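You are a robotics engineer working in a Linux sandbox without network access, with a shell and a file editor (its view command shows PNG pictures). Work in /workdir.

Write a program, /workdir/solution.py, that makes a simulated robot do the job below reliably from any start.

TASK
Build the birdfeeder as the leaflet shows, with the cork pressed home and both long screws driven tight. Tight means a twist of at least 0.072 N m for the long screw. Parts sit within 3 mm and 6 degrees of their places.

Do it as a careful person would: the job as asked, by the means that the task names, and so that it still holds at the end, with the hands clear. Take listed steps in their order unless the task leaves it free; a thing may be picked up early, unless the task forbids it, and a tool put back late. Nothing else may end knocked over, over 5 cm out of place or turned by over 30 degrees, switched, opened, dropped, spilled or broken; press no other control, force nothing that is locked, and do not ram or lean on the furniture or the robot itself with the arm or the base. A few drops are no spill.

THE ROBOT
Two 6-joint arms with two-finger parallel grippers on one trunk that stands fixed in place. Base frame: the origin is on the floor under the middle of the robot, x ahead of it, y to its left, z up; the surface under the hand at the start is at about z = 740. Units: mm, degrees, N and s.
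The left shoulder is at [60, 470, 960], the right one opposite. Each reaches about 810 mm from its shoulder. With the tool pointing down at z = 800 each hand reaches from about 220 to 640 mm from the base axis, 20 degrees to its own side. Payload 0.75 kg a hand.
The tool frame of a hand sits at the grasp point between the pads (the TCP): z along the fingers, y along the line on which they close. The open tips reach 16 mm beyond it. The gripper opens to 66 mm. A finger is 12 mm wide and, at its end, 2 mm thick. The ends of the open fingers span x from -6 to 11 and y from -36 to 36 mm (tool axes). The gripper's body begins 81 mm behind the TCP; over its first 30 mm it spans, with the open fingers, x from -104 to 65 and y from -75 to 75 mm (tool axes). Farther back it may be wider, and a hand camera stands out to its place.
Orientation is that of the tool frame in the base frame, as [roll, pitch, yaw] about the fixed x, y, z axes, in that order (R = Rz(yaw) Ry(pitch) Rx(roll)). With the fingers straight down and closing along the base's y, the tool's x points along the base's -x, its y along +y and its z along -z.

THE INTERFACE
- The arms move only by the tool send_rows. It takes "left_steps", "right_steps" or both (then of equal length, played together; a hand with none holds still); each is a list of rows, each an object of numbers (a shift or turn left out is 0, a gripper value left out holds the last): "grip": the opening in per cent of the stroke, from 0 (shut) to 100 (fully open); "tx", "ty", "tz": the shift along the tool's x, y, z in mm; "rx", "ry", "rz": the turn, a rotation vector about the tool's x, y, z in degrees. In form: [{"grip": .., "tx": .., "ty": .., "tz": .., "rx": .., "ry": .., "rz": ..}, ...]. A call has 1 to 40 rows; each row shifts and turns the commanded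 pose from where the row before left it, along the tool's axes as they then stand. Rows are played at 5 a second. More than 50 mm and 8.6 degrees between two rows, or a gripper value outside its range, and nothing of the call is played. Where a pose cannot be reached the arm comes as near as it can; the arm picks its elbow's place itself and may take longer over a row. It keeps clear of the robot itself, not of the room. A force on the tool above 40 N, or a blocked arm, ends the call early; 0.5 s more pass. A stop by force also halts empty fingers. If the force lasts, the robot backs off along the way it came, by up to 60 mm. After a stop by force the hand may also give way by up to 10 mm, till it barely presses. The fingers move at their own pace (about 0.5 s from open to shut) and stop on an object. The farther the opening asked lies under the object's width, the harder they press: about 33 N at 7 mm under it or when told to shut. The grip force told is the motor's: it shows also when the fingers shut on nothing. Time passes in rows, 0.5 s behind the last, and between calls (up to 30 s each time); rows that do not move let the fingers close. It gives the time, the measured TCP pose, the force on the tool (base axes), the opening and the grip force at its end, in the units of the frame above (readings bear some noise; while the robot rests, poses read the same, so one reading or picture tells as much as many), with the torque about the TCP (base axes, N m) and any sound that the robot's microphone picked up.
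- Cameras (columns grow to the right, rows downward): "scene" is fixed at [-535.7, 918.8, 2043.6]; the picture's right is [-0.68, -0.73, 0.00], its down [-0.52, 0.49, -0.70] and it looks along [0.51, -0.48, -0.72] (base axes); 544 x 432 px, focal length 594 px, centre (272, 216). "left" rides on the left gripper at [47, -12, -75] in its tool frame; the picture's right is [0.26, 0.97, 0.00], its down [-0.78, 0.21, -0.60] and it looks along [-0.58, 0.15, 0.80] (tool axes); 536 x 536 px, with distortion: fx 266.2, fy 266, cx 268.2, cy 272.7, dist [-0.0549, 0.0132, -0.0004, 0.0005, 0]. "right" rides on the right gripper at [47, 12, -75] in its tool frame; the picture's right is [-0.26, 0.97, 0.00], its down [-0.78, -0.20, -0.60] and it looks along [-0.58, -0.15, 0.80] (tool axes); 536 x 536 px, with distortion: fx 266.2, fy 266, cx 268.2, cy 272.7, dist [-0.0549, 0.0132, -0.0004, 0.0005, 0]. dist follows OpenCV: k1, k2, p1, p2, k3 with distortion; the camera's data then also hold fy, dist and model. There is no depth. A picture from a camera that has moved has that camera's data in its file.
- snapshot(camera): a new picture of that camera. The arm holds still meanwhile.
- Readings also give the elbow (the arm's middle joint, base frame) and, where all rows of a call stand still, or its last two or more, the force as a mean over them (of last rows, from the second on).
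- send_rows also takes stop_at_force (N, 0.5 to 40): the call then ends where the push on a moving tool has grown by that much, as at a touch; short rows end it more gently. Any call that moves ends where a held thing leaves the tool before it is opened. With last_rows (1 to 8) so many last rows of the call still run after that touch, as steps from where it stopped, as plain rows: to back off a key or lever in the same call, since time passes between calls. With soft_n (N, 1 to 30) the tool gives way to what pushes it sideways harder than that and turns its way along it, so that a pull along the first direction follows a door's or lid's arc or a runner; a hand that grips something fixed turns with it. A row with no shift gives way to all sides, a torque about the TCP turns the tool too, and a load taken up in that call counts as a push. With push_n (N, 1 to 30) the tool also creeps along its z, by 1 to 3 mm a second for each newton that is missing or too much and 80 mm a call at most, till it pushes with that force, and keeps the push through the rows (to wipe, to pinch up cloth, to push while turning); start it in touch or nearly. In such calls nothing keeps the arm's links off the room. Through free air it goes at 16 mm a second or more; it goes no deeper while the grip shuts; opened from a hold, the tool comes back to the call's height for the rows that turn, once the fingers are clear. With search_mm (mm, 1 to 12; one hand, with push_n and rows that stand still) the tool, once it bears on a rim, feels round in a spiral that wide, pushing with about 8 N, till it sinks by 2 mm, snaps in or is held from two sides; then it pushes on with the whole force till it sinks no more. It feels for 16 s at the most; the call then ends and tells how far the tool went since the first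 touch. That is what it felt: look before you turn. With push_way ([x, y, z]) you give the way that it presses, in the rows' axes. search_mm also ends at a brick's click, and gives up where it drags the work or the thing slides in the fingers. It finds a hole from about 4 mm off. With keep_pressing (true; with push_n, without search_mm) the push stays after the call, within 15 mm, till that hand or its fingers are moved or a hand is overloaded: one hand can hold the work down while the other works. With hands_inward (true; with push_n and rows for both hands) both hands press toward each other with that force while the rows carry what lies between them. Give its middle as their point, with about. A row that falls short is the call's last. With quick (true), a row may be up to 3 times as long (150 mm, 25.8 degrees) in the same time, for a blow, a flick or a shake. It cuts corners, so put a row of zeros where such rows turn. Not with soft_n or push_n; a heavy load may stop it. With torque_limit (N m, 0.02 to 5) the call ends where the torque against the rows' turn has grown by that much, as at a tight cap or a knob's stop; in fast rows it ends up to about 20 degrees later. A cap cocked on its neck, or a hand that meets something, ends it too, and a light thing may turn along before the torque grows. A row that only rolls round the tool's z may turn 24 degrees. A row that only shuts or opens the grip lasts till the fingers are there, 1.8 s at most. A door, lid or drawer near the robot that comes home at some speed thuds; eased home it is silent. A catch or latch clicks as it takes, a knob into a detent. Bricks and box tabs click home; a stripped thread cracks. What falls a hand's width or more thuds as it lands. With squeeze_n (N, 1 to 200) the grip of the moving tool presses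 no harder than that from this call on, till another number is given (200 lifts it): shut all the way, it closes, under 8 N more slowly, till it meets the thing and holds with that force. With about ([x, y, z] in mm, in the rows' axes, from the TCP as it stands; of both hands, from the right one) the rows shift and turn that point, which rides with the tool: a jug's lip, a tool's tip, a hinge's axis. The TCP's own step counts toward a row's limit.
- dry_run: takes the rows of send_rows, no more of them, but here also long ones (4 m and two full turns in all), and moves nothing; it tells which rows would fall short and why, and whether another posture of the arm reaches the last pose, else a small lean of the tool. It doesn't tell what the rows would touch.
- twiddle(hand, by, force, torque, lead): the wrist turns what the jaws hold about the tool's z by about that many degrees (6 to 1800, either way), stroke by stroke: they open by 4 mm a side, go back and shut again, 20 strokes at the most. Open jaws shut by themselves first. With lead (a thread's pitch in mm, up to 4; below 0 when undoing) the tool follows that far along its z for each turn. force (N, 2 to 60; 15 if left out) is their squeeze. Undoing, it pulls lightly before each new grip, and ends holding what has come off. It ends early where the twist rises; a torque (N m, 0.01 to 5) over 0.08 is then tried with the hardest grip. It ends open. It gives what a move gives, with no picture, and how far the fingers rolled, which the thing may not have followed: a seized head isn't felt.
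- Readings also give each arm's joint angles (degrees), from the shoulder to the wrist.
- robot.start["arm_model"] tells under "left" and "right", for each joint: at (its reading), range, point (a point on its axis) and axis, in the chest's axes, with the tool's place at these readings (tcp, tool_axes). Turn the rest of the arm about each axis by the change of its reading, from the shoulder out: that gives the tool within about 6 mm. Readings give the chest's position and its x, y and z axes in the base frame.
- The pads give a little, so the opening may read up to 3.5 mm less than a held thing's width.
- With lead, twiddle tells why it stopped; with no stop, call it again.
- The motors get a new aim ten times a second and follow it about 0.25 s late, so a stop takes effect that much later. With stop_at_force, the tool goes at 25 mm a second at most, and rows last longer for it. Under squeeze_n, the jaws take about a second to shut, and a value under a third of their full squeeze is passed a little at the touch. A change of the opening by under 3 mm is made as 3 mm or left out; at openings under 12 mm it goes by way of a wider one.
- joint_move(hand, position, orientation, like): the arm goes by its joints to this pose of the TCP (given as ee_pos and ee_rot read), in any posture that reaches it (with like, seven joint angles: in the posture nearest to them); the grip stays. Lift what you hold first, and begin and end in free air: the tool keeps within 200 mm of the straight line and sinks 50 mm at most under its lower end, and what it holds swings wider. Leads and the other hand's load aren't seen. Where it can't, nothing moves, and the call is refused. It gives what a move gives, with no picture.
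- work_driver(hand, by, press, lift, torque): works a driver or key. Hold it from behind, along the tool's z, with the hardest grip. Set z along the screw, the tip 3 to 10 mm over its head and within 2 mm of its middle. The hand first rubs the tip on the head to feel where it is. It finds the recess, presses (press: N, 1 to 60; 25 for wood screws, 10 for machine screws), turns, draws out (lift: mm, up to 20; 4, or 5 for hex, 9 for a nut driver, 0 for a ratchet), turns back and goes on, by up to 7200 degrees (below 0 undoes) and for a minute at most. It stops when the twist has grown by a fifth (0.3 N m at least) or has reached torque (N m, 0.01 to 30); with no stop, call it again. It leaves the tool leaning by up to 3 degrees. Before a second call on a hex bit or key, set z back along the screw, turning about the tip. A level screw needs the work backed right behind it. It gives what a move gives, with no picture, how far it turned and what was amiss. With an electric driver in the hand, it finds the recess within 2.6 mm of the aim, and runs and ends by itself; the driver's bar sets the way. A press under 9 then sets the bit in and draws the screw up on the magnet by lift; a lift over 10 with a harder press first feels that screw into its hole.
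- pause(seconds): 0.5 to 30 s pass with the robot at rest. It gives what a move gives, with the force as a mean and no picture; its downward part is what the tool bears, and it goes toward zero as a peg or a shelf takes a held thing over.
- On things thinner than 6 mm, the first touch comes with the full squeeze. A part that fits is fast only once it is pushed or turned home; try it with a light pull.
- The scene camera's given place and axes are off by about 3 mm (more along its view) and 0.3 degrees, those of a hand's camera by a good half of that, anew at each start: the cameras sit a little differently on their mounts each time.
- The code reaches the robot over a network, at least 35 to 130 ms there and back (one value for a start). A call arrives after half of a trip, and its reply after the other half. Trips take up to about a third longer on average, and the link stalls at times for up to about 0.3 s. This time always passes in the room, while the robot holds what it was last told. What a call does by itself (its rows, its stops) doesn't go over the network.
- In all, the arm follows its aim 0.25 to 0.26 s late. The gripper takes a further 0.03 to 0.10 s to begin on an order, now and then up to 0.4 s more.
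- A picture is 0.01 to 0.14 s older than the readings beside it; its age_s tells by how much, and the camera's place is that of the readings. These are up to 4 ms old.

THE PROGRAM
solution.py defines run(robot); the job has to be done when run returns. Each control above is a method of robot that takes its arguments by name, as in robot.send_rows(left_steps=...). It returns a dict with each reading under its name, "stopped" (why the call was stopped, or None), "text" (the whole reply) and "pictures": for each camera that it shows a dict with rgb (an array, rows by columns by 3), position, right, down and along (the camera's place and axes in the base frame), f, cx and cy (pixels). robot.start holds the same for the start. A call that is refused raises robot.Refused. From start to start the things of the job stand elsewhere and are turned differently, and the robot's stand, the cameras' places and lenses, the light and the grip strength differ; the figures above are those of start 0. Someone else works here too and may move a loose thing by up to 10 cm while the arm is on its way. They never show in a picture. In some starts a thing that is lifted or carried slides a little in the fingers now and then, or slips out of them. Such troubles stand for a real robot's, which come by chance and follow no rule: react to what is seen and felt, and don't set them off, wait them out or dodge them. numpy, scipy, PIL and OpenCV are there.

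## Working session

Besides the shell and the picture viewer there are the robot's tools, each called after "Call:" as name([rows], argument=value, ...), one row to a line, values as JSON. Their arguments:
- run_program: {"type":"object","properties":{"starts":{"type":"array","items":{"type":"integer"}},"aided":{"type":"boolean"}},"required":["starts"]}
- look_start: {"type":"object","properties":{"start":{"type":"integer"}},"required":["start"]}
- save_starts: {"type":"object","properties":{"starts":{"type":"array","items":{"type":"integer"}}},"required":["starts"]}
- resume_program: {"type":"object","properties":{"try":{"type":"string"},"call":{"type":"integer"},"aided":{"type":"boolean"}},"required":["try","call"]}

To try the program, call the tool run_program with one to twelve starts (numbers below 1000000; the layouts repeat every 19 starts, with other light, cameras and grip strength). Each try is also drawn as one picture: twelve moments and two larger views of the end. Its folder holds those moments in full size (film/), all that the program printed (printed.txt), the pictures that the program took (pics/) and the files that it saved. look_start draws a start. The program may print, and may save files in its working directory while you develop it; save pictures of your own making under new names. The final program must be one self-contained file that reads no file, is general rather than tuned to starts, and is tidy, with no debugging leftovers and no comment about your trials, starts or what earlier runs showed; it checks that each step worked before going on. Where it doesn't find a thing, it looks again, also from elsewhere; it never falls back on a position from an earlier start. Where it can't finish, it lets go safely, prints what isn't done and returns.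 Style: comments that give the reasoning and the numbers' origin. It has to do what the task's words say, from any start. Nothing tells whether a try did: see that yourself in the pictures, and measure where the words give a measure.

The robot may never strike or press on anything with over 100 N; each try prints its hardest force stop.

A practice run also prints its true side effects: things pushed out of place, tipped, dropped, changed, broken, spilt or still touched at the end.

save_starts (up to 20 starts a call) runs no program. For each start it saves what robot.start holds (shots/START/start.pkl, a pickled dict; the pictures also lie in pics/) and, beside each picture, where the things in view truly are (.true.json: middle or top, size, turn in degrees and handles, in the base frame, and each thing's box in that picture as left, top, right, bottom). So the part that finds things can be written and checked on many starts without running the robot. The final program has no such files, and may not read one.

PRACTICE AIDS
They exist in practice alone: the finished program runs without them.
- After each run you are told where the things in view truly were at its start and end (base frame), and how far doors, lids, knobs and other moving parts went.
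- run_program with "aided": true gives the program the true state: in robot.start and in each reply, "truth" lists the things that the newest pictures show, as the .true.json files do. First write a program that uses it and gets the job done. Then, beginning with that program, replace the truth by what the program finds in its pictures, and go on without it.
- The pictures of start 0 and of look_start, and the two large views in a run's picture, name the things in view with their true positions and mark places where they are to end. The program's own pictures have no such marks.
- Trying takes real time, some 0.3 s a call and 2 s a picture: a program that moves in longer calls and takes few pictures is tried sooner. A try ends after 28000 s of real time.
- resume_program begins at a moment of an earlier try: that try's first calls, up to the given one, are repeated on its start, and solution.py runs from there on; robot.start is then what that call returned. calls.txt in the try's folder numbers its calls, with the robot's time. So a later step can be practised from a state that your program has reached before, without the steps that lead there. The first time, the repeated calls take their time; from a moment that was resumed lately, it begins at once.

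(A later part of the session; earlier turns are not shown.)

```bash
cd /workdir; cat src/l_moves.py
```

```text
# ----------------------------------------------------------------------------
# Setting a held part in.
# ----------------------------------------------------------------------------
def offset(T, wanted):
    """How a pose lies against the wanted one: the shift in the room's axes, and the turn in degrees."""
    return T[:3, 3] - wanted[:3, 3], to_twist(T @ inv(wanted))[3:] / DEG


def misfit(shape, T, wanted):
    """The largest shift of the shape's lowest corners, along each of the wanted pose's axes."""
    foot = shape.corners[shape.corners[:, 2] < shape.corners[:, 2].min() + 7]
    return np.abs(apply(inv(wanted) @ T, foot) - foot).max(0)


class Approach:
    """A held thing over its seat, which is given in the pose that frame() tells; the supports are the
    things that this pose rests on. Where it can, the other hand comes to watch from the side."""

    def __init__(self, handling, hand, goal, frame, supports):
        self.handling, self.hand, self.thing, self.goal = handling, hand, hand.held, goal
        self.frame, self.supports = frame, supports
        bench, watcher = handling.bench, handling.bench.other(hand)
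        hovers = (self.tool(self.over(goal.entry + share * HOVER)) for share in (1, 0.8, 0.6))
        hover, lowest = next((T for T in hovers if hand.joints_for(T, 1.0) is not None), None), self.tool(self.over(goal.short))
        postures = [None if T is None else hand.joints_for(T, 1.0)
                    for T in (hover, lowest, hand.standoff(lowest, hand.grasp.depth + 45))]
        bench.make_way(hand, postures)
        bench.travel(hand, postures[0])
        T = self.over(goal.entry + 3)
        nearest = min(supports[1:] or supports, key=lambda support: np.linalg.norm((support.pose() - T)[:3, 3]))
        points = watch_points(bench, watcher, self.thing, T, nearest, [q for q in postures if q is not None])
        self.eyes = [hand, watcher] if bench.visit(watcher, [q for _, q in points[:8]]) else [hand]
        if self.thing.kind is SCREW:
            self.eyes.reverse()  # its own hand's camera looks along the way that it swings
        self.observe()

    def place(self, move=np.eye(4)):
        return self.frame() @ self.goal.seat @ move @ self.goal.likeness

    def over(self, height, aside=(0, 0)):
        return self.place(pose((*aside, height)))

    def tool(self, T):
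        return T @ inv(self.thing.T)

    def height(self):
        return (self.thing.pose() - self.place())[2, 3]

    def miss(self, aside=(0, 0)):
        """How far the thing's tip, or the worse of its screw holes, is off its line."""
        points = [(s * GABLE_X * (self.thing.kind in (ROOF, HANGER)), 0, 0) for s in SIGNS]
        return np.linalg.norm((apply(self.thing.pose(), points) - apply(self.over(0, aside), points))[:, :2], axis=1).max()

    def observe(self):
        if self.thing.kind is SCREW:
            # A newton on its tip turns it between the pads.
            self.thing.belief.loosen(self.thing.block, self.hand.play_of(spread((0.3, 0.1, 0.3), (0.7, 4, 0.7))))
        seen = self.handling.look(self.eyes, *self.supports, self.thing)
        note('  off', tw(inv(self.place()) @ self.thing.pose()), 'sd', sds(self.thing.belief.doubt(self.supports[0], self.thing)))  # DEV
        if not seen:
            raise Trouble(f'the {self.thing.kind.name} does not show in the hand')

    def go(self, height, aside=(0, 0), speed=SLOW, touch=True):
        self.hand.go(self.tool(self.over(height, aside)), speed, touch=touch)
        note('  go', height, tw(inv(self.over(height)) @ self.thing.pose()))  # DEV

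    def align(self, height, tolerance, aside=(0, 0)):
        """Up to three moves through free air, each of which also improves the hand's trim."""
        for _ in range(3):
            if abs(self.height() - height) < 2.5 and self.miss(aside) < tolerance:
                return
            self.go(height, aside, touch=False)

    def touched(self):
        """After a touch the base may have slid a little."""
        if self.supports[0].kind is BASE:
            self.thing.belief.loosen(self.supports[0].block, lying(BASE, 1.2, 0.6) * (1, 1, 0, 0, 0, 1))
        self.observe()

    def rise(self, height, speed=SLOW):
        """Straight up from where it is, so that nothing is dragged along."""
        if self.height() < height - 2:
            self.hand.go(shifted(self.hand.pose(), (height - self.height()) * EZ), speed, touch=True)

    def lift_out(self):
        self.rise(self.goal.entry + 8, STEADY / 2)

    def splay(self):
        """The gables' outward lean in all, in degrees; a pane's end that has missed its groove makes 3.5 or more."""
        return -sum(to_twist(inv(t.seat) @ t.T)[4] for t in self.supports if t.kind is GABLE) / DEG

    def stroke(self, sign):
        return [self.tool(self.place(move)) for move in stroke(self.thing.kind, sign)]

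    def slide_in(self):
        """Either end may go first: the one that is easier on the arm, and the other after a failure."""
        hand, thing = self.hand, self.thing
        strains = {sign: max(strain(hand, T) for T in self.stroke(sign)) for sign in SIGNS}
        signs = sorted(SIGNS, key=strains.get)
        signs = [sign for sign in signs if strains[sign] < 10] or signs[:1]
        for attempt in range(4):
            sign = signs[attempt % len(signs)]
            hand.go(self.stroke(sign)[0], STEADY / 2)
            self.observe()
            self.handling.settle(hand, lambda: self.stroke(sign)[0], 1.8, 2)
            hand.trace(self.stroke(sign)[1:])
            self.touched()
            note('  splay', self.splay())  # DEV
            if misfit(thing.shape, thing.pose(), self.over(min(self.height(), 0)))[2] < STROKES[thing.kind][1] and self.splay() < 2:
                return
            self.lift_out()
        raise Trouble(f'the {thing.kind.name} does not go in')

    def lay_on(self):
        """Nothing guides roof and hanger along the ridge, and sliding them would tilt the gables. They are
        set down and lifted again till their holes are within the screws' play, 1.5 mm, of their line."""
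        self.go(5, touch=False)
        self.observe()
        for attempt in range(8):
            tolerance = 1.4 + 0.1 * attempt
            self.align(4, tolerance)
            self.go(-2)
            if self.miss() < tolerance:
                self.touched()
                if self.miss() < tolerance + 0.2 and self.height() < 2.5:
                    return
        raise Trouble(f'the {self.thing.kind.name} does not lie true')

    def poise(self, rim, tolerance, aside):
        """Brings the tip over a rim, higher than the arm scatters, and measures it there. aside() is its line."""
        self.rise(rim + 4.5)
        self.align(rim + 4.5, 2.5 * tolerance, aside())
        self.observe()
        self.align(rim + 4.5, tolerance, aside())

    def dips(self, rim, aside):
        """Lowers the tip only 6 mm past the rim, since pressed on it the arm springs aside; tells whether it went in."""
        self.go(rim - 6, aside)
        return self.height() < rim - 3.6

    def peck(self, rim, tolerance=1.2):
        """Lowers a shaft into a hole. Where it stops, it is measured again, and later aimed a millimetre off, all round."""
        for attempt in range(9):
            aside = (attempt > 2) * np.array([math.cos(2.4 * attempt), math.sin(2.4 * attempt)])
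            self.poise(rim, tolerance, lambda: aside)
            if self.dips(rim, aside):
                return
        raise Trouble(f'the {self.thing.kind.name} does not go in')

    def hole(self, kind):
        """How far the screw's hole in the roof or the hanger is off the seat."""
        part, = (support for support in self.supports if support.kind is kind)
        holes = apply(inv(self.frame() @ self.goal.seat) @ part.pose(), [(s * GABLE_X, 0, 0) for s in SIGNS])
        return min(holes[:, :2], key=np.linalg.norm)

    def thread(self):
        """Hanger and roof lie loose, and their holes a little apart. The tip is aimed between the two, but within
        the hanger's. If it then stands on the roof, it draws the hanger along to the roof's hole."""
        def between():
            apart = self.hole(ROOF) - self.hole(HANGER)
            return self.hole(HANGER) + apart / max(2, np.linalg.norm(apart) / 0.6)

        rim = self.goal.entry
        for attempt in range(10):
            stray = 0.7 * (attempt > 3) * np.array([math.cos(2.4 * attempt), math.sin(2.4 * attempt)])
            self.poise(rim, 1.1, lambda: between() + stray)
            note('  holes', self.hole(HANGER), self.hole(ROOF))  # DEV
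            if self.dips(rim, between() + stray):
                return
            if self.height() < rim - 0.8:
                self.go(self.height() + 0.3, self.hole(ROOF) + 0.5 * unit(self.hole(ROOF) - self.hole(HANGER)))
                if self.dips(rim, self.hole(ROOF)):
                    return
        raise Trouble('the screw does not go in')

    def sink(self):
        """The rest of the way down a groove or hole, in steps that keep a jam's force under 25 N."""
        for height in np.linspace(self.height(), self.goal.short, 2 + int((self.height() - self.goal.short) / 25))[1:]:
            self.go(height, speed=STEADY / 2)
            if self.height() > height + 6:
                raise Trouble(f'the {self.thing.kind.name} sticks')

    def lower(self):
        """If it fails, the thing is drawn straight out again, so that no later move drags the work along."""
        kind, entry = self.thing.kind, self.goal.entry
        try:
            if self.supports[0].kind is not BASE:
                self.peck(entry)
                self.goal.likeness = np.eye(4)
            elif kind in STROKES:
                self.slide_in()
            elif kind is CORK:
                self.peck(entry, 2.0)
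            elif kind is SCREW:
                self.thread()
                # Under hanger and roof comes the gable's rim, which stands true on the base.
                self.frame = self.supports[0].pose
                self.peck(GABLE_HEIGHT)
            else:
                self.lay_on()
            if entry > 10:
                self.sink()
        except Trouble:
            self.lift_out()
            raise


# ----------------------------------------------------------------------------
# Handling: taking a thing, carrying it and letting go, each step checked by eye.
# ----------------------------------------------------------------------------
class Handling:
    def __init__(self, robot):
        self.bench = Bench(robot)
        self.survey = Survey(self.bench)
        self.belief, self.base = self.bench.belief, None

    def upset(self, thing):
        """The covariance of what may have befallen a thing unnoticed: a slide in the fingers, a tilt in its
        seat, a nudge on the table."""
        if thing.parent in self.bench.hands:
            return thing.parent.play_of(spread((3, 0.3, 3), (1.5, 5, 1.5)))
        if thing.kind is SCREW and thing.parent is self.base:
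            return np.diag(np.square(spread((0.3, 0.3, 6), (0.4, 0.4, 0.1))))
        if thing.kind is SCREW:
            return None  # the block is fixed and holds it straight
        if thing.seat is None:
            return np.diag(np.square(lying(thing.kind, 6, 4) if thing.parent is None else spread(2.5, 2)))
        if thing.kind in (GABLE, ROOF, HANGER):
            return np.diag(np.square(spread(0.3, (0.3, 3, 0.3)) if thing.kind is GABLE else lying(thing.kind, 3, 2)))
        return None

    def look(self, eyes, *things):
        """A picture from each of these hands. What a thing rests in is measured before it; tells whether the
        last thing was seen."""
        views = [self.bench.snap(hand) for hand in eyes]
        order = [carrier for thing in things for carrier in reversed(thing.carriers()) if isinstance(carrier, Thing)]
        thing = things[-1]
        seen = {thing: self.bench.measure(views, thing, self.upset(thing)) for thing in dict.fromkeys(order)}[thing]
        if seen and (thing.parent is None or thing.kind is PERCH and thing.seat is None) and self.bench.slide(views, thing):
            return self.bench.measure(views, thing, self.upset(thing))
        return seen

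    def review(self, thing, anchor, *others):
        """Looks at a thing from where an empty hand sees it best against the anchor; tells whether it shows."""
        hands = [hand for hand in self.bench.hands if hand.held is None]
        points = {hand: watch_points(self.bench, hand, thing, thing.pose(), anchor)[:8] for hand in hands}
        for hand in sorted(hands, key=lambda hand: points[hand][0][0] if points[hand] else math.inf):
            if self.bench.visit(hand, [q for _, q in points[hand]]) and self.look([hand], anchor, *others, thing):
                return True
        return False

    def settle(self, hand, target, tolerance, tries=3):
        """Small moves till the fingers' ends are within the tolerance of where target() has them."""
        for _ in range(tries):
            error = apply(hand.pose(), TIP) - apply(target(), TIP)
            note('  settle', error)  # DEV
            if np.linalg.norm(error / tolerance) < 1:
                return
            hand.go(target(), SLOW)

    def reach_for(self, hand, thing, grasp):
        """Brings the open fingers round the thing. False if it was not where the plan had it."""
        planned = thing.pose() @ grasp.T

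        def target():
            return thing.pose() @ grasp.T

        def still_there():
            if not self.look([hand], thing):
                thing.lost = True
            shift, turned = offset(target(), planned)
            return not thing.lost and np.linalg.norm(shift) < 14 and np.linalg.norm(turned) < 9

        postures = [hand.joints_for(T) for T in (hand.standoff(planned, grasp.depth + LOOK), planned)]
        self.bench.make_way(hand, postures)
        self.bench.travel(hand, postures[0], OPENING)
        if not still_there():
            return False
        hand.go(hand.standoff(target(), grasp.depth), width=grasp.opening)
        if not still_there():
            return False
        self.settle(hand, lambda: hand.standoff(target(), grasp.depth), (3, 3, 5))
        hand.go(target(), STEADY / 2)
        self.settle(hand, target, (2.5, 2.5, 1.2 if thing.kind in (WEDGE, PERCH, CORK, HANGER) else 2.5))
        return True

    def close_on(self, hand, thing, grasp):
        """The pads centre the thing and turn its faces to theirs."""
        width = hand.open_to(0)
        note('grip', thing.kind.name, width, tw(inv(grasp.T) @ inv(thing.pose()) @ hand.pose()))  # DEV
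        if not grasp.holds(width):
            hand.open_to(grasp.opening)
            thing.lost = True
            raise Trouble(f'the grasp missed the {thing.kind.name}')
        contact = grasp.T @ pose(grasp.contact)
        if thing.parent and thing.parent.kind not in (BASE, ROOF):
            thing.home = thing.parent, thing.T
        thing.pass_to(hand, scatter_about(contact, spread((0.4, 3, 0.4), (3, 0.7, 4)) * (1 + 2 * grasp.rough)))
        squared, firm = adjoint(inv(contact)), spread((30, 0.2, 30), (2, 30, 0.4)) * (1 + 5 * grasp.rough)
        self.belief.learn(hand, thing, inv(grasp.T), squared.T @ np.diag(firm ** -2.0) @ squared)
        hand.held, hand.grasp, thing.seat = thing, grasp, None

    def take(self, hand, thing, grasp):
        if self.reach_for(hand, thing, grasp):
            self.close_on(hand, thing, grasp)
            hand.go(shifted(hand.pose(), thing.kind.lift * EZ), STEADY / 2, touch=True)
            if thing.kind is not SCREW:
                self.look([hand], thing)

    def let_go(self, hand, parent, deviations):
        """The aim is first taken back to where the hand is, or it would spring forward as it opens."""
        thing, grasp = hand.held, hand.grasp
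        hand.play([hand.aim_for(hand.q)])
        thing.pass_to(parent, deviations)
        hand.held = None
        hand.open_to(min(grasp.opening, grasp.size + 10))
        start = hand.pose()
        backs = [hand.standoff(start, grasp.depth + more) for more in (10, 25, 45)]
        hand.go(next((back for back in reversed(backs) if back is not None), None))
        hand.open_to(OPENING)

    def set_down(self, hand, goal):
        """Puts the held thing on the table."""
        thing = hand.held
        postures = [hand.joints_for(shifted(goal.T, height * EZ) @ inv(thing.T)) for height in (HOVER, 0)]
        self.bench.make_way(hand, postures)
        self.bench.travel(hand, postures[0])
        self.look([hand], thing)
        hand.go(shifted(goal.T, -1.5 * EZ) @ inv(thing.T), STEADY / 2, touch=True)
        self.let_go(hand, None, spread(1, 1))
        T = thing.pose()
        thing.put(None, flat(*T[:2, 3], TABLE, yaw_of(T)) @ thing.kind.rests[0], lying(thing.kind, 3, 3))
        thing.lost = not self.look([hand], thing)

    def put_back(self, hand):
        """Stands the held thing in the rack or block that it came from. If it has turned between the pads, it may
        be out of reach upright; it then enters with some of that lean, which the hole takes out of it."""
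        thing, (holder, T) = hand.held, hand.held.home
        entry, turned = 2 * holder.shape.half[2] - T[2, 3], to_twist(hand.grasp.T @ thing.T) * (0, 0, 0, 1, 1, 0)
        over = shifted(holder.pose() @ T, (entry + 0.6 * HOVER) * EZ)
        lean = next((from_twist(share * turned) for share in (0, 0.3, 0.6)
                     if hand.joints_for(over @ from_twist(share * turned) @ inv(thing.T), 1.5) is not None), from_twist(turned))
        Approach(self, hand, Goal(holder.pose() @ T, entry, T, lean), holder.pose, [holder]).lower()
        self.let_go(hand, holder, spread(0.6, 0.5))

    def anchors(self, kind):
        """The seated parts that a part of that kind rests on or passes through."""
        kinds = {PANE: [GABLE], ROOF: [GABLE], CORK: [ROOF], HANGER: [ROOF], SCREW: [ROOF, HANGER]}.get(kind, [])
        return [thing for thing in self.bench.things if thing.kind in kinds and thing.seat is not None]

    def feeder(self, kind):
        """The base's pose as it counts for that kind. Roof and hanger lie loose and a little off: the cork
        goes with the roof, hanger and screws midway between all the holes that have to line up."""
        frames = [a.pose() @ inv(a.seat) for a in self.anchors(kind) if a.kind is not GABLE]
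        frames += [self.base.pose()] * (kind is not CORK or not frames)
        ends = np.mean([apply(T, [(s * GABLE_X, 0, RIDGE) for s in SIGNS]) for T in frames], 0)
        return flat(*ends.mean(0)[:2], self.base.pose()[2, 3], heading(ends[1] - ends[0]))

    def seat(self, hand, goal):
        """Sets the held part in, lets go, and looks whether it sits. The cork stands proud till it is
        pressed, and a screw till it is driven."""
        thing, kind = hand.held, hand.held.kind
        approach = Approach(self, hand, goal, lambda: self.feeder(kind), [self.base] + self.anchors(kind))
        approach.lower()
        wanted = inv(self.base.pose()) @ approach.place()
        self.let_go(hand, approach.supports[-1] if kind is CORK else self.base, spread(0.6, 0.5))
        if kind is SCREW:
            thing.put(self.base, shifted(wanted, -EZ), spread((0.3, 0.3, 1.2), (0.4, 0.4, 0.1)))
        elif kind in STROKES:
            thing.put(self.base, wanted, spread((0.4, 0.4, 0.3), 0.3))
        seen = self.look(approach.eyes, *approach.supports, thing) or self.review(thing, approach.supports[-1], *approach.supports)
        miss = misfit(thing.shape, thing.pose(), approach.place())
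        note('seated?', thing.kind.name, miss, tw(inv(self.base.pose() @ goal.seat @ goal.likeness) @ thing.pose()))  # DEV
        if not seen:
            thing.lost = True
        elif (miss < {CORK: (3, 3, 11), SCREW: (3, 3, 18)}.get(kind, 2.5)).all() and (kind is not PANE or approach.splay() < 2.5):
            thing.seat = goal.seat @ goal.likeness
```

```bash
cd /workdir; cat src/m_job.py
```

```text
# ----------------------------------------------------------------------------
# The job.
# ----------------------------------------------------------------------------
# The base is where neither arm reaches all of it, so it is drawn near, with its ridge across the
# robot's front: there the left arm reaches both gables' seats and the right arm the roof's.
SITE = np.array([338.0, 30.0])
TIGHT = 0.072            # N m, as the task asks
WRIST_FRICTION = 0.12    # N m; with nothing to resist, the wrist's twist reads up to 0.08
FOOTPRINT = Shape([box(-110, 110, -107.3, 107.3, 0, 28, False)], step=8)


class Job(Handling):
    def __init__(self, robot):
        super().__init__(robot)
        self.fast = []        # the cork once it is home, and the screws once they are tight

    def loose(self):
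        return [t for t in self.bench.things if t.parent is None and t.kind in SEATS]

    def seats(self, kind, feeder=None):
        feeder = self.feeder(kind) if feeder is None else feeder
        taken = [t.seat for t in self.bench.of(kind) if t.seat is not None]
        free = [seat for seat in SEATS[kind] if all(np.linalg.norm((seat - other)[:3, 3]) > 10 for other in taken)]
        # A screw slides the last part of its way by itself: lower down, the fingers would meet the hanger.
        short = 58 if kind is SCREW else 0
        return [Goal(feeder @ seat @ likeness, kind.entry, seat, likeness, short) for seat in free for likeness in likenesses(kind)]

    def spots(self, thing, way=()):
        """Free places on the table, off the base's way, from which a hand can later take the thing to its seat."""
        kind, at = thing.kind, thing.pose()[:2, 3]
        if kind in (PANE, SCREW, DRIVER):
            return []  # they do not stand by themselves
        seats, onward = self.seats(kind, way[-1] if way else None), []
        for hand, grasp in itertools.product(self.bench.hands, grasps(kind, False)):
            cost = grasp.cost + min(strain(hand, shifted(seat.T @ grasp.T, (seat.entry + HOVER) * EZ)) for seat in seats)
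            if cost < 8 and not grasp.rough:
                onward.append((cost, hand, grasp))
        onward = sorted(onward, key=lambda option: option[0])[:40]
        solids = self.bench.solids([thing]) + [(FOOTPRINT, T) for T in way]
        grid = [np.array([x, y]) for x in range(265, 581, 35) for y in range(-440, 521, 40)]
        goals = []
        for xy, yaw in itertools.product(grid, range(0, kind.symmetry, 45)):
            T = flat(*xy, TABLE, yaw) @ kind.rests[0]
            if all(gap(thing.shape, T, *solid, 25) >= 25 for solid in solids):
                later = min((cost + strain(hand, T @ grasp.T) for cost, hand, grasp in onward), default=0)
                goals.append(Goal(T, 0, cost=later + np.linalg.norm(xy - at) / 200 + (max(310 - xy[0], 0) / 40) ** 2))
        goals.sort(key=lambda goal: goal.cost)
        return [Goal(goal.T @ likeness, 0, cost=goal.cost) for goal in goals[:120] for likeness in likenesses(kind)]

    def recover(self):
        """After trouble: notes what has left the fingers, and draws the hands back from what they touch."""
        for hand in self.bench.hands:
            thing = hand.held
            if thing and not hand.grasp.holds(hand.width):
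                thing.pass_to(None, spread(10, 10))
                thing.lost, hand.held = True, None
            if self.bench.space(hand, postures=[]).room(hand.q, hand.width, hand.load()) < 10:
                hand.go(shifted(hand.pose(), 30 * EZ) if hand.held else hand.standoff(hand.pose(), 40), touch=True)

    def persist(self, what, done, step, tries=8):
        """Repeats a step, which goes on from however things then stand, till done() holds."""
        for _ in range(tries):
            if done():
                return
            checkpoint(self, what)  # DEV
            try:
                for thing in self.bench.things:
                    if thing.lost:
                        self.survey.find_again(thing)
                if not done():
                    step()
            except Trouble as trouble:
                print(f'{what}: {trouble}')
                note('TROUBLE', what, trouble)  # DEV
                self.recover()
        if not done():
            raise Trouble(f'gave up on {what}')

    def move(self, thing, goals, limit=60.0):
        """Takes the thing, if it is not held yet, to one of the goals; False if no grasp serves for any."""
        chosen = plan(self.bench, thing, goals, limit) if goals else None
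        if chosen:
            hand, grasp, goal = chosen
            if hand.held is None:
                self.take(hand, thing, grasp)
            if hand.held is thing:
                (self.set_down if goal.seat is None else self.seat)(hand, goal)
        return bool(chosen)

    def fit(self, kind):
        """Seats one more part of the kind. One that only an awkward grasp takes there goes by way of the
        table, and so does one that has failed to go in twice; but a pane goes no more easily into its rack."""
        waiting = [t for t in self.bench.of(kind) if t.seat is None]
        thing = min(waiting, key=lambda t: -t.pose()[0, 3])
        limits, failures = iter([15]), itertools.count(1)

        def step():
            if thing.parent in self.bench.hands and kind is not PANE and next(failures) % 2 == 0:
                self.put_away(thing.parent)
            elif not (self.move(thing, self.seats(kind), next(limits, 60)) or self.move(thing, self.spots(thing))
                      or self.rake(thing) or self.move(thing, self.seats(kind))):
                raise Trouble('it is out of reach')

        self.persist(f'the {kind.name}', lambda: thing.seat is not None, step, 10)

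    def fit_all(self, kind):
        while any(thing.seat is None for thing in self.bench.of(kind)):
            self.fit(kind)

    def ways(self):
        """Ways for the base to a site, as (cost, poses, loose things in the way); the cheapest is returned."""
        start, loose = self.base.pose(), self.loose()
        fixed = self.bench.solids(loose + [self.base])
        margins = [min(6, gap(FOOTPRINT, start, *solid) - 1) for solid in fixed]
        nearest = wrap(-90 - yaw_of(start), 180)
        options = []
        for dx, dy, turned, bend, (begin, end) in itertools.product(
                (-10, 0, 10, 25), range(-50, 31, 10), [nearest] + [nearest - math.copysign(180, nearest)] * (abs(nearest) > 50),
                ((0, 0), (0, -40), (0, 40), (-50, 0)), ((0, 1), (0, 0.5), (0.5, 1))[:3 if abs(nearest) > 15 else 1]):
            cost = (dx / 12) ** 2 + (dy / 20) ** 2 + abs(turned) / 60 + np.abs(bend).sum() / 80 + 0.3 * (end - begin < 1)
            options.append((cost, SITE + (dx, dy), turned, np.array(bend), begin, end))
        best = (math.inf, None, None)
        for cost, site, turned, bend, begin, end in sorted(options, key=lambda option: option[0]):
            if cost >= best[0]:
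                break
            way = [flat(*start[:2, 3] + t * (site - start[:2, 3]) + 4 * t * (1 - t) * bend, TABLE,
                        yaw_of(start) + turned * np.clip((t - begin) / (end - begin), 0, 1)) for t in np.linspace(0, 1, 15)[1:]]
            onward = [shifted(way[-1], -by * EY) for by in (60, 120, 180)]
            if all(gap(FOOTPRINT, T, *solid, 6) >= margin for T in way[::-1] + onward for solid, margin in zip(fixed, margins)):
                # What would be left between the base and the robot's stand is in the way, too.
                blocking = [t for t in loose if any(gap(FOOTPRINT, T, t.shape, t.pose(), 12) < 12
                                                    for T in way + [shifted(way[-1], -30 * EX)])]
                cost += sum(1 if t.kind is WEDGE else 4 for t in blocking)
                if cost < best[0]:
                    best = (cost, way, blocking)
        if best[1] is None:
            raise Trouble('there is no free way for the base')
        note('way', best[0], best[1][-1][:2, 3], [t.kind.name for t in best[2]])  # DEV
        return best[1:]

    def drag(self, way):
        """Takes the base by a wall and slides it as far along the way as one grasp allows."""
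        options = []
        for hand in self.bench.hands:
            planner = Planner(self.bench, hand, self.base)
            for grasp in grasps(BASE, False):
                strains = [strain(hand, T @ grasp.T) for T in [self.base.pose()] + way]
                joints = [hand.joints_for(T @ grasp.T) for T in [self.base.pose()] + way]
                count = next((k for k, q in enumerate(joints) if q is None or k and np.abs(q - joints[k - 1]).max() > 40), len(joints)) - 1
                if count > 0:
                    # Pulled off its line of travel, the base twists in the fingers.
                    lever = np.cross(unit(way[-1][:3, 3] - self.base.pose()[:3, 3]), self.base.pose()[:3, :3] @ grasp.T[:3, 3])[2]
                    cost = grasp.cost + max(strains[:count + 1]) + (lever / 50) ** 2 + (len(way) - count) + 8 * (count < len(way))
                    options.append((cost, planner, grasp, count))
        best, least = None, math.inf
        for cost, planner, grasp, count in sorted(options, key=lambda option: option[0]):
            if cost < least:
                last = way[count - 1] @ grasp.T
                cost += planner.taking(grasp) + planner.crowding(
                    planner.after, [(T @ grasp.T, grasp.opening, ()) for T in way[count - 1::-3]]
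                    + [(planner.hand.standoff(last, grasp.depth + 10), grasp.opening, ())])
            if cost < least:
                best, least = (planner.hand, grasp, count), cost
        if best is None:
            raise Trouble('the base is out of reach')
        hand, grasp, count = best
        note('drag', hand.name, least, grasp.T[:3, 3], count)  # DEV
        self.bench.make_way(hand, [hand.joints_for(T @ grasp.T) for T in way[count - 1::-3]])
        if self.reach_for(hand, self.base, grasp):
            self.close_on(hand, self.base, grasp)
            hand.held = None
            try:
                path = [hand.joints_for(T @ inv(self.base.T), 1.0) for T in way[:count]]
                hand.follow([q for q in path if q is not None], STEADY, touch=True)
            finally:
                hand.held = self.base
                self.let_go(hand, None, spread(1, 1))
                T = self.base.pose()
                self.base.put(None, flat(*T[:2, 3], TABLE, yaw_of(T)), lying(BASE, 4, 3))
            self.base.lost = not self.look([hand], self.base)
            note('dragged', self.base.T[:3, 3], yaw_of(self.base.T))  # DEV

    def base_near(self):
        T = self.base.pose()
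        dx, dy = T[:2, 3] - SITE
        return not self.base.lost and -18 < dx < 32 and -58 < dy < 38 and abs(wrap(yaw_of(T) + 90, 180)) < 7

    def bring_base(self):
        def step():
            way, blocking = self.ways()
            blocking = [hand.held for hand in self.bench.hands if hand.held] + sorted(blocking, key=lambda t: t.kind is not WEDGE)
            if not blocking:
                self.drag(way)
            elif not (blocking[0].kind is WEDGE and self.move(blocking[0], self.seats(WEDGE), 9)):
                if not self.move(blocking[0], self.spots(blocking[0], way), 25):
                    if not (self.rake(blocking[0]) or self.move(blocking[0], self.spots(blocking[0], way))):
                        raise Trouble(f'the {blocking[0].kind.name} is in the way and out of reach')

        self.persist('the base', self.base_near, step, 14)

    def touch(self, thing, touches, shove=np.zeros(3)):
        """Brings the fingers' ends to the best of some poses at the thing, from which they can also go on
        by the shove. Returns that hand and pose, or None if the thing was not where it was thought."""
        options = [(touch.cost + max(strain(hand, shifted(thing.pose() @ touch.T, by)) for by in (shove, 20 * EZ)), hand, touch)
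                   for hand in self.bench.hands if hand.held is None for touch in touches]
        planners, best, least = {hand: Planner(self.bench, hand, thing) for hand in self.bench.hands}, None, 60.0
        for cost, hand, touch in sorted(options, key=lambda option: option[0]):
            if cost < least:
                poses = [shifted(thing.pose() @ touch.T, share * shove) for share in (0.33, 0.67, 1)]
                cost += planners[hand].taking(touch) + planners[hand].crowding(planners[hand].after, [(T, touch.opening, ()) for T in poses])
            if cost < least:
                best, least = (hand, touch), cost
        if best is None:
            raise Trouble(f'the {thing.kind.name} is out of reach')
        note('touch', best[0].name, least, tw(inv(DOWN_T) @ best[1].T)[3:])  # DEV
        self.bench.make_way(best[0], [best[0].joints_for(shifted(thing.pose() @ best[1].T, shove))])
        return best if self.reach_for(best[0], thing, best[1]) else None

    def push(self, thing, touches, way, distance, slack):
        """Pushes a thing over the table by the distance; the fingers start `slack` mm short of it."""
        hand, touch = self.touch(thing, touches, (distance + slack) * way) or (None, None)
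        if hand:
            start = thing.pose()
            try:
                hand.go(shifted(start @ touch.T, (distance + slack) * way), STEADY / 2, touch=True)
            finally:
                gone = max((hand.pose() - start @ touch.T)[:3, 3] @ way - slack, 0)
                thing.put(None, shifted(start, gone * way), lying(thing.kind, 4, 3))
            hand.go(hand.standoff(hand.pose(), 75))
            thing.lost = not self.look([hand], thing)
            note('pushed', thing.T[:3, 3], yaw_of(thing.T))  # DEV

    def rake(self, thing):
        """Close to the stand no hand fits round the wedge. The shut fingers, leaning away from the stand by
        their own taper, reach its near slope and draw it out as far as there is room. False if that is no help."""
        if thing.kind is not WEDGE or thing.parent is not None or thing.pose()[0, 3] > 240:
            return False
        near, solids = -math.copysign(1, thing.pose()[0, 1]), self.bench.solids([thing])
        way = -near * thing.pose()[:3, 1]
        room = next((by for by in range(0, 55, 3) if any(gap(thing.shape, shifted(thing.pose(), by * way), *solid, 1) < 1
                                                         for solid in solids)), 55) - 4
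        touches = [Grasp((0, near * (y + 5.5), 31.8 - 0.955 * y), 90 + 90 * s, pitch, -s * near * roll, 0, 0, 45,
                         cost=(12 - y) / 2, round_=True)
                   for y in (5, 7, 9, 12) for s in SIGNS for pitch in range(-30, 31, 10) for roll in (16, 20, 24)]
        if room > 10:
            self.push(thing, touches, way, room, 4)
        return room > 10

    def press(self, hand, force):
        """Presses straight down; tells whether something snapped. The robot's own pressing ends at 30 N. For
        more, the hand is sent 60 mm down, which the force stop cuts short at some 50 N."""
        way = hand.firm_way()
        if force <= 30:
            reply = hand.send([{}] * 12, push_n=force, push_way=way.tolist())
        else:
            reply = hand.send([dict(zip(('tx', 'ty', 'tz'), (force / 8 * way).tolist()))] * 8)
        note('press', force, reply['stopped'], reply[hand.name + '_force'])  # DEV
        hand.withdraw(-35 * way)
        return 'snap' in (reply.get('heard') or '')

    def press_cork(self):
        """The cork snaps as it goes home, and the loose roof may slide under the push."""
        (cork,), (roof,) = self.bench.of(CORK), self.bench.of(ROOF)
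        touches = [Grasp((0, 0, 26 + 5 * abs(math.sin(pitch * DEG))), yaw, pitch, 0, 14, 14, 12, cost=(pitch / 12) ** 2)
                   for yaw in range(0, 360, 30) for pitch in range(-30, 31, 10)]
        forces = iter((30, 50, 60, 70, 70, 70))

        def step():
            self.fit_all(ROOF)
            hand, touch = self.touch(cork, touches) or (None, None)
            if hand:
                force = next(forces)
                snapped = self.press(hand, force)
                hand.go(hand.standoff(hand.pose(), 30), width=OPENING)
                self.belief.loosen(roof.block, lying(ROOF, 2, 1))
                self.belief.loosen(cork.block, spread((0.5, 0.5, 2), (2, 2, 0.1)))
                self.review(roof, self.base, cork)
                # Home, the cap's underside lies on the ridge; vision then has it within a millimetre.
                proud = (cork.T - inv(roof.seat) @ cork.seat)[2, 3]
                note('pressed', snapped, proud, tw(inv(roof.seat) @ roof.T))  # DEV
                if snapped or force > 50 and proud < 1:
                    self.fast.append(cork)
                if misfit(roof.shape, roof.T, roof.seat).max() > 1.8:
                    roof.seat = None

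        self.persist('pressing the cork', lambda: cork in self.fast, step, 5)
        self.fit_all(ROOF)

    def heads(self, screw, shove=np.zeros(3)):
        """The driver's poses on the screw's head."""
        head = flat(*apply(screw.pose(), (0, 0, SCREW_LENGTH)) + shove)
        return [Goal(head @ flat(0, 0, 0, yaw), 0, np.eye(4), flat(0, 0, 0, yaw), kept=True) for yaw in range(0, 360, 30)]

    def short_of_reach(self, limit):
        """How far the feeder has to go to the right for the right arm to stand the driver on both screws
        within that limit of strain."""
        hand, grasp = self.bench.right, grasps(DRIVER, False)[0]
        for by in range(0, 300, 5):
            hovers = [[shifted(goal.T @ grasp.T, HOVER * EZ) for goal in self.heads(screw, -by * EY)] for screw in self.bench.of(SCREW)]
            if all(min(strain(hand, T) for T in poses) < limit for poses in hovers):
                return by
        raise Trouble('the driver cannot reach the screws')

    def push_feeder(self):
        """Both open fingers push low on the end wall, which keeps the feeder straight."""
        def step():
            end = math.copysign(1, self.base.pose()[1, 0])
            touches = [Grasp((end * 119, 0, 14), 90 + 90 * end * s, s * pitch, 0, OPENING, OPENING, 20, cost=-2)
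                       for s in SIGNS for pitch in (35, 45, 55)]
            self.push(self.base, touches, -end * self.base.pose()[:3, 0], self.short_of_reach(0.2), 7)

        self.persist('pushing the feeder', lambda: not self.base.lost and self.short_of_reach(0.9) == 0, step, 4)

    def run_driver(self, approach):
        """The driver runs while its bit is pressed on, at some 250 degrees a second, till its clutch slips.
        The wrist then bears the screw's twist; tells whether that is enough."""
        hand = approach.hand
        way = hand.firm_way(hand.held.T[:3, 3])
        try:
            for _ in range(10):
                reply = hand.send([{}] * 10, push_n=8, push_way=way.tolist())
                note('drive', reply['stopped'], reply[hand.name + '_wrist_torque'], reply[hand.name + '_force'], tw(inv(approach.place()) @ hand.held.pose()))  # DEV
                if reply['stopped'] or approach.miss() > 6:
                    return False
                if reply[hand.name + '_wrist_torque'][2] > TIGHT + WRIST_FRICTION and approach.height() < -4:
                    return True
            return False
        finally:
            hand.withdraw(-35 * way)

    def drive(self, screw):
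        (driver,), (roof,), (hanger,) = (self.bench.of(kind) for kind in (DRIVER, ROOF, HANGER))

        def head():
            return flat(*apply(screw.pose(), (0, 0, SCREW_LENGTH)))

        def step():
            chosen = plan(self.bench, driver, self.heads(screw), 60)
            if chosen is None:
                raise Trouble('the driver cannot reach')
            hand, grasp, goal = chosen
            if hand.held is None:
                self.take(hand, driver, grasp)
            if hand.held is driver:
                approach = Approach(self, hand, goal, head, [self.base, roof, hanger, screw])
                approach.align(5, 1.2)
                approach.observe()
                approach.align(4, 1.0)
                approach.go(-3)
                if self.run_driver(approach):
                    self.fast.append(screw)
                else:
                    self.belief.loosen(screw.block, spread((0.5, 0.5, 2), (0.1, 0.1, 0.1)))

        self.persist('driving a screw', lambda: screw in self.fast, step, 5)

    def put_away(self, hand):
        """What the hand holds goes back where it came from, or onto a free place of the table."""
        thing = hand.held
        if thing:
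            step = functools.partial(self.put_back, hand) if thing.home else lambda: self.move(thing, self.spots(thing))
            self.persist(f'putting the {thing.kind.name} away', lambda: hand.held is None, step, 4)

    def drive_screws(self):
        self.push_feeder()
        for screw in self.bench.of(SCREW):
            self.belief.loosen(screw.block, spread((0.1, 0.1, 0.5), (0.3, 0.3, 0.1)))
            self.review(screw, *self.bench.of(HANGER), *self.bench.of(ROOF))
            note('head', tw(inv(screw.seat) @ screw.T), sds(self.belief.doubt(self.base, screw)))  # DEV
        for screw in sorted(self.bench.of(SCREW), key=lambda screw: screw.pose()[1, 3]):
            self.drive(screw)
        self.put_away(self.bench.right)

    def take_stock(self):
        self.survey.take_stock()
        self.base = self.survey.base

    def clear_hands(self):
        for hand in self.bench.hands:
            try:
                self.put_away(hand)
                self.bench.park(hand)
            except Trouble as trouble:
                print(f'Not clear: {trouble}')

    def run(self):
        steps = [('finding the kit', self.take_stock), ('placing the base', self.bring_base)]
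        for kind in SEATS:
            steps.append((f'fitting the {kind.name}', functools.partial(self.fit_all, kind)))
            if kind is CORK:
                steps.append(('pressing the cork', self.press_cork))
        steps.append(('driving the screws', self.drive_screws))
        steps = steps[getattr(self, 'stage', 0):]  # DEV
        try:
            while steps:
                steps[0][1]()
                steps.pop(0)
                self.stage = getattr(self, 'stage', 0) + 1  # DEV
        except Trouble as trouble:
            print(f'Stopped: {trouble}. Not done: ' + ', '.join(name for name, _ in steps) + '.')
        self.clear_hands()
        if not steps:
            print('The birdfeeder is built.')


def run(robot):
    Job(robot).run()
```

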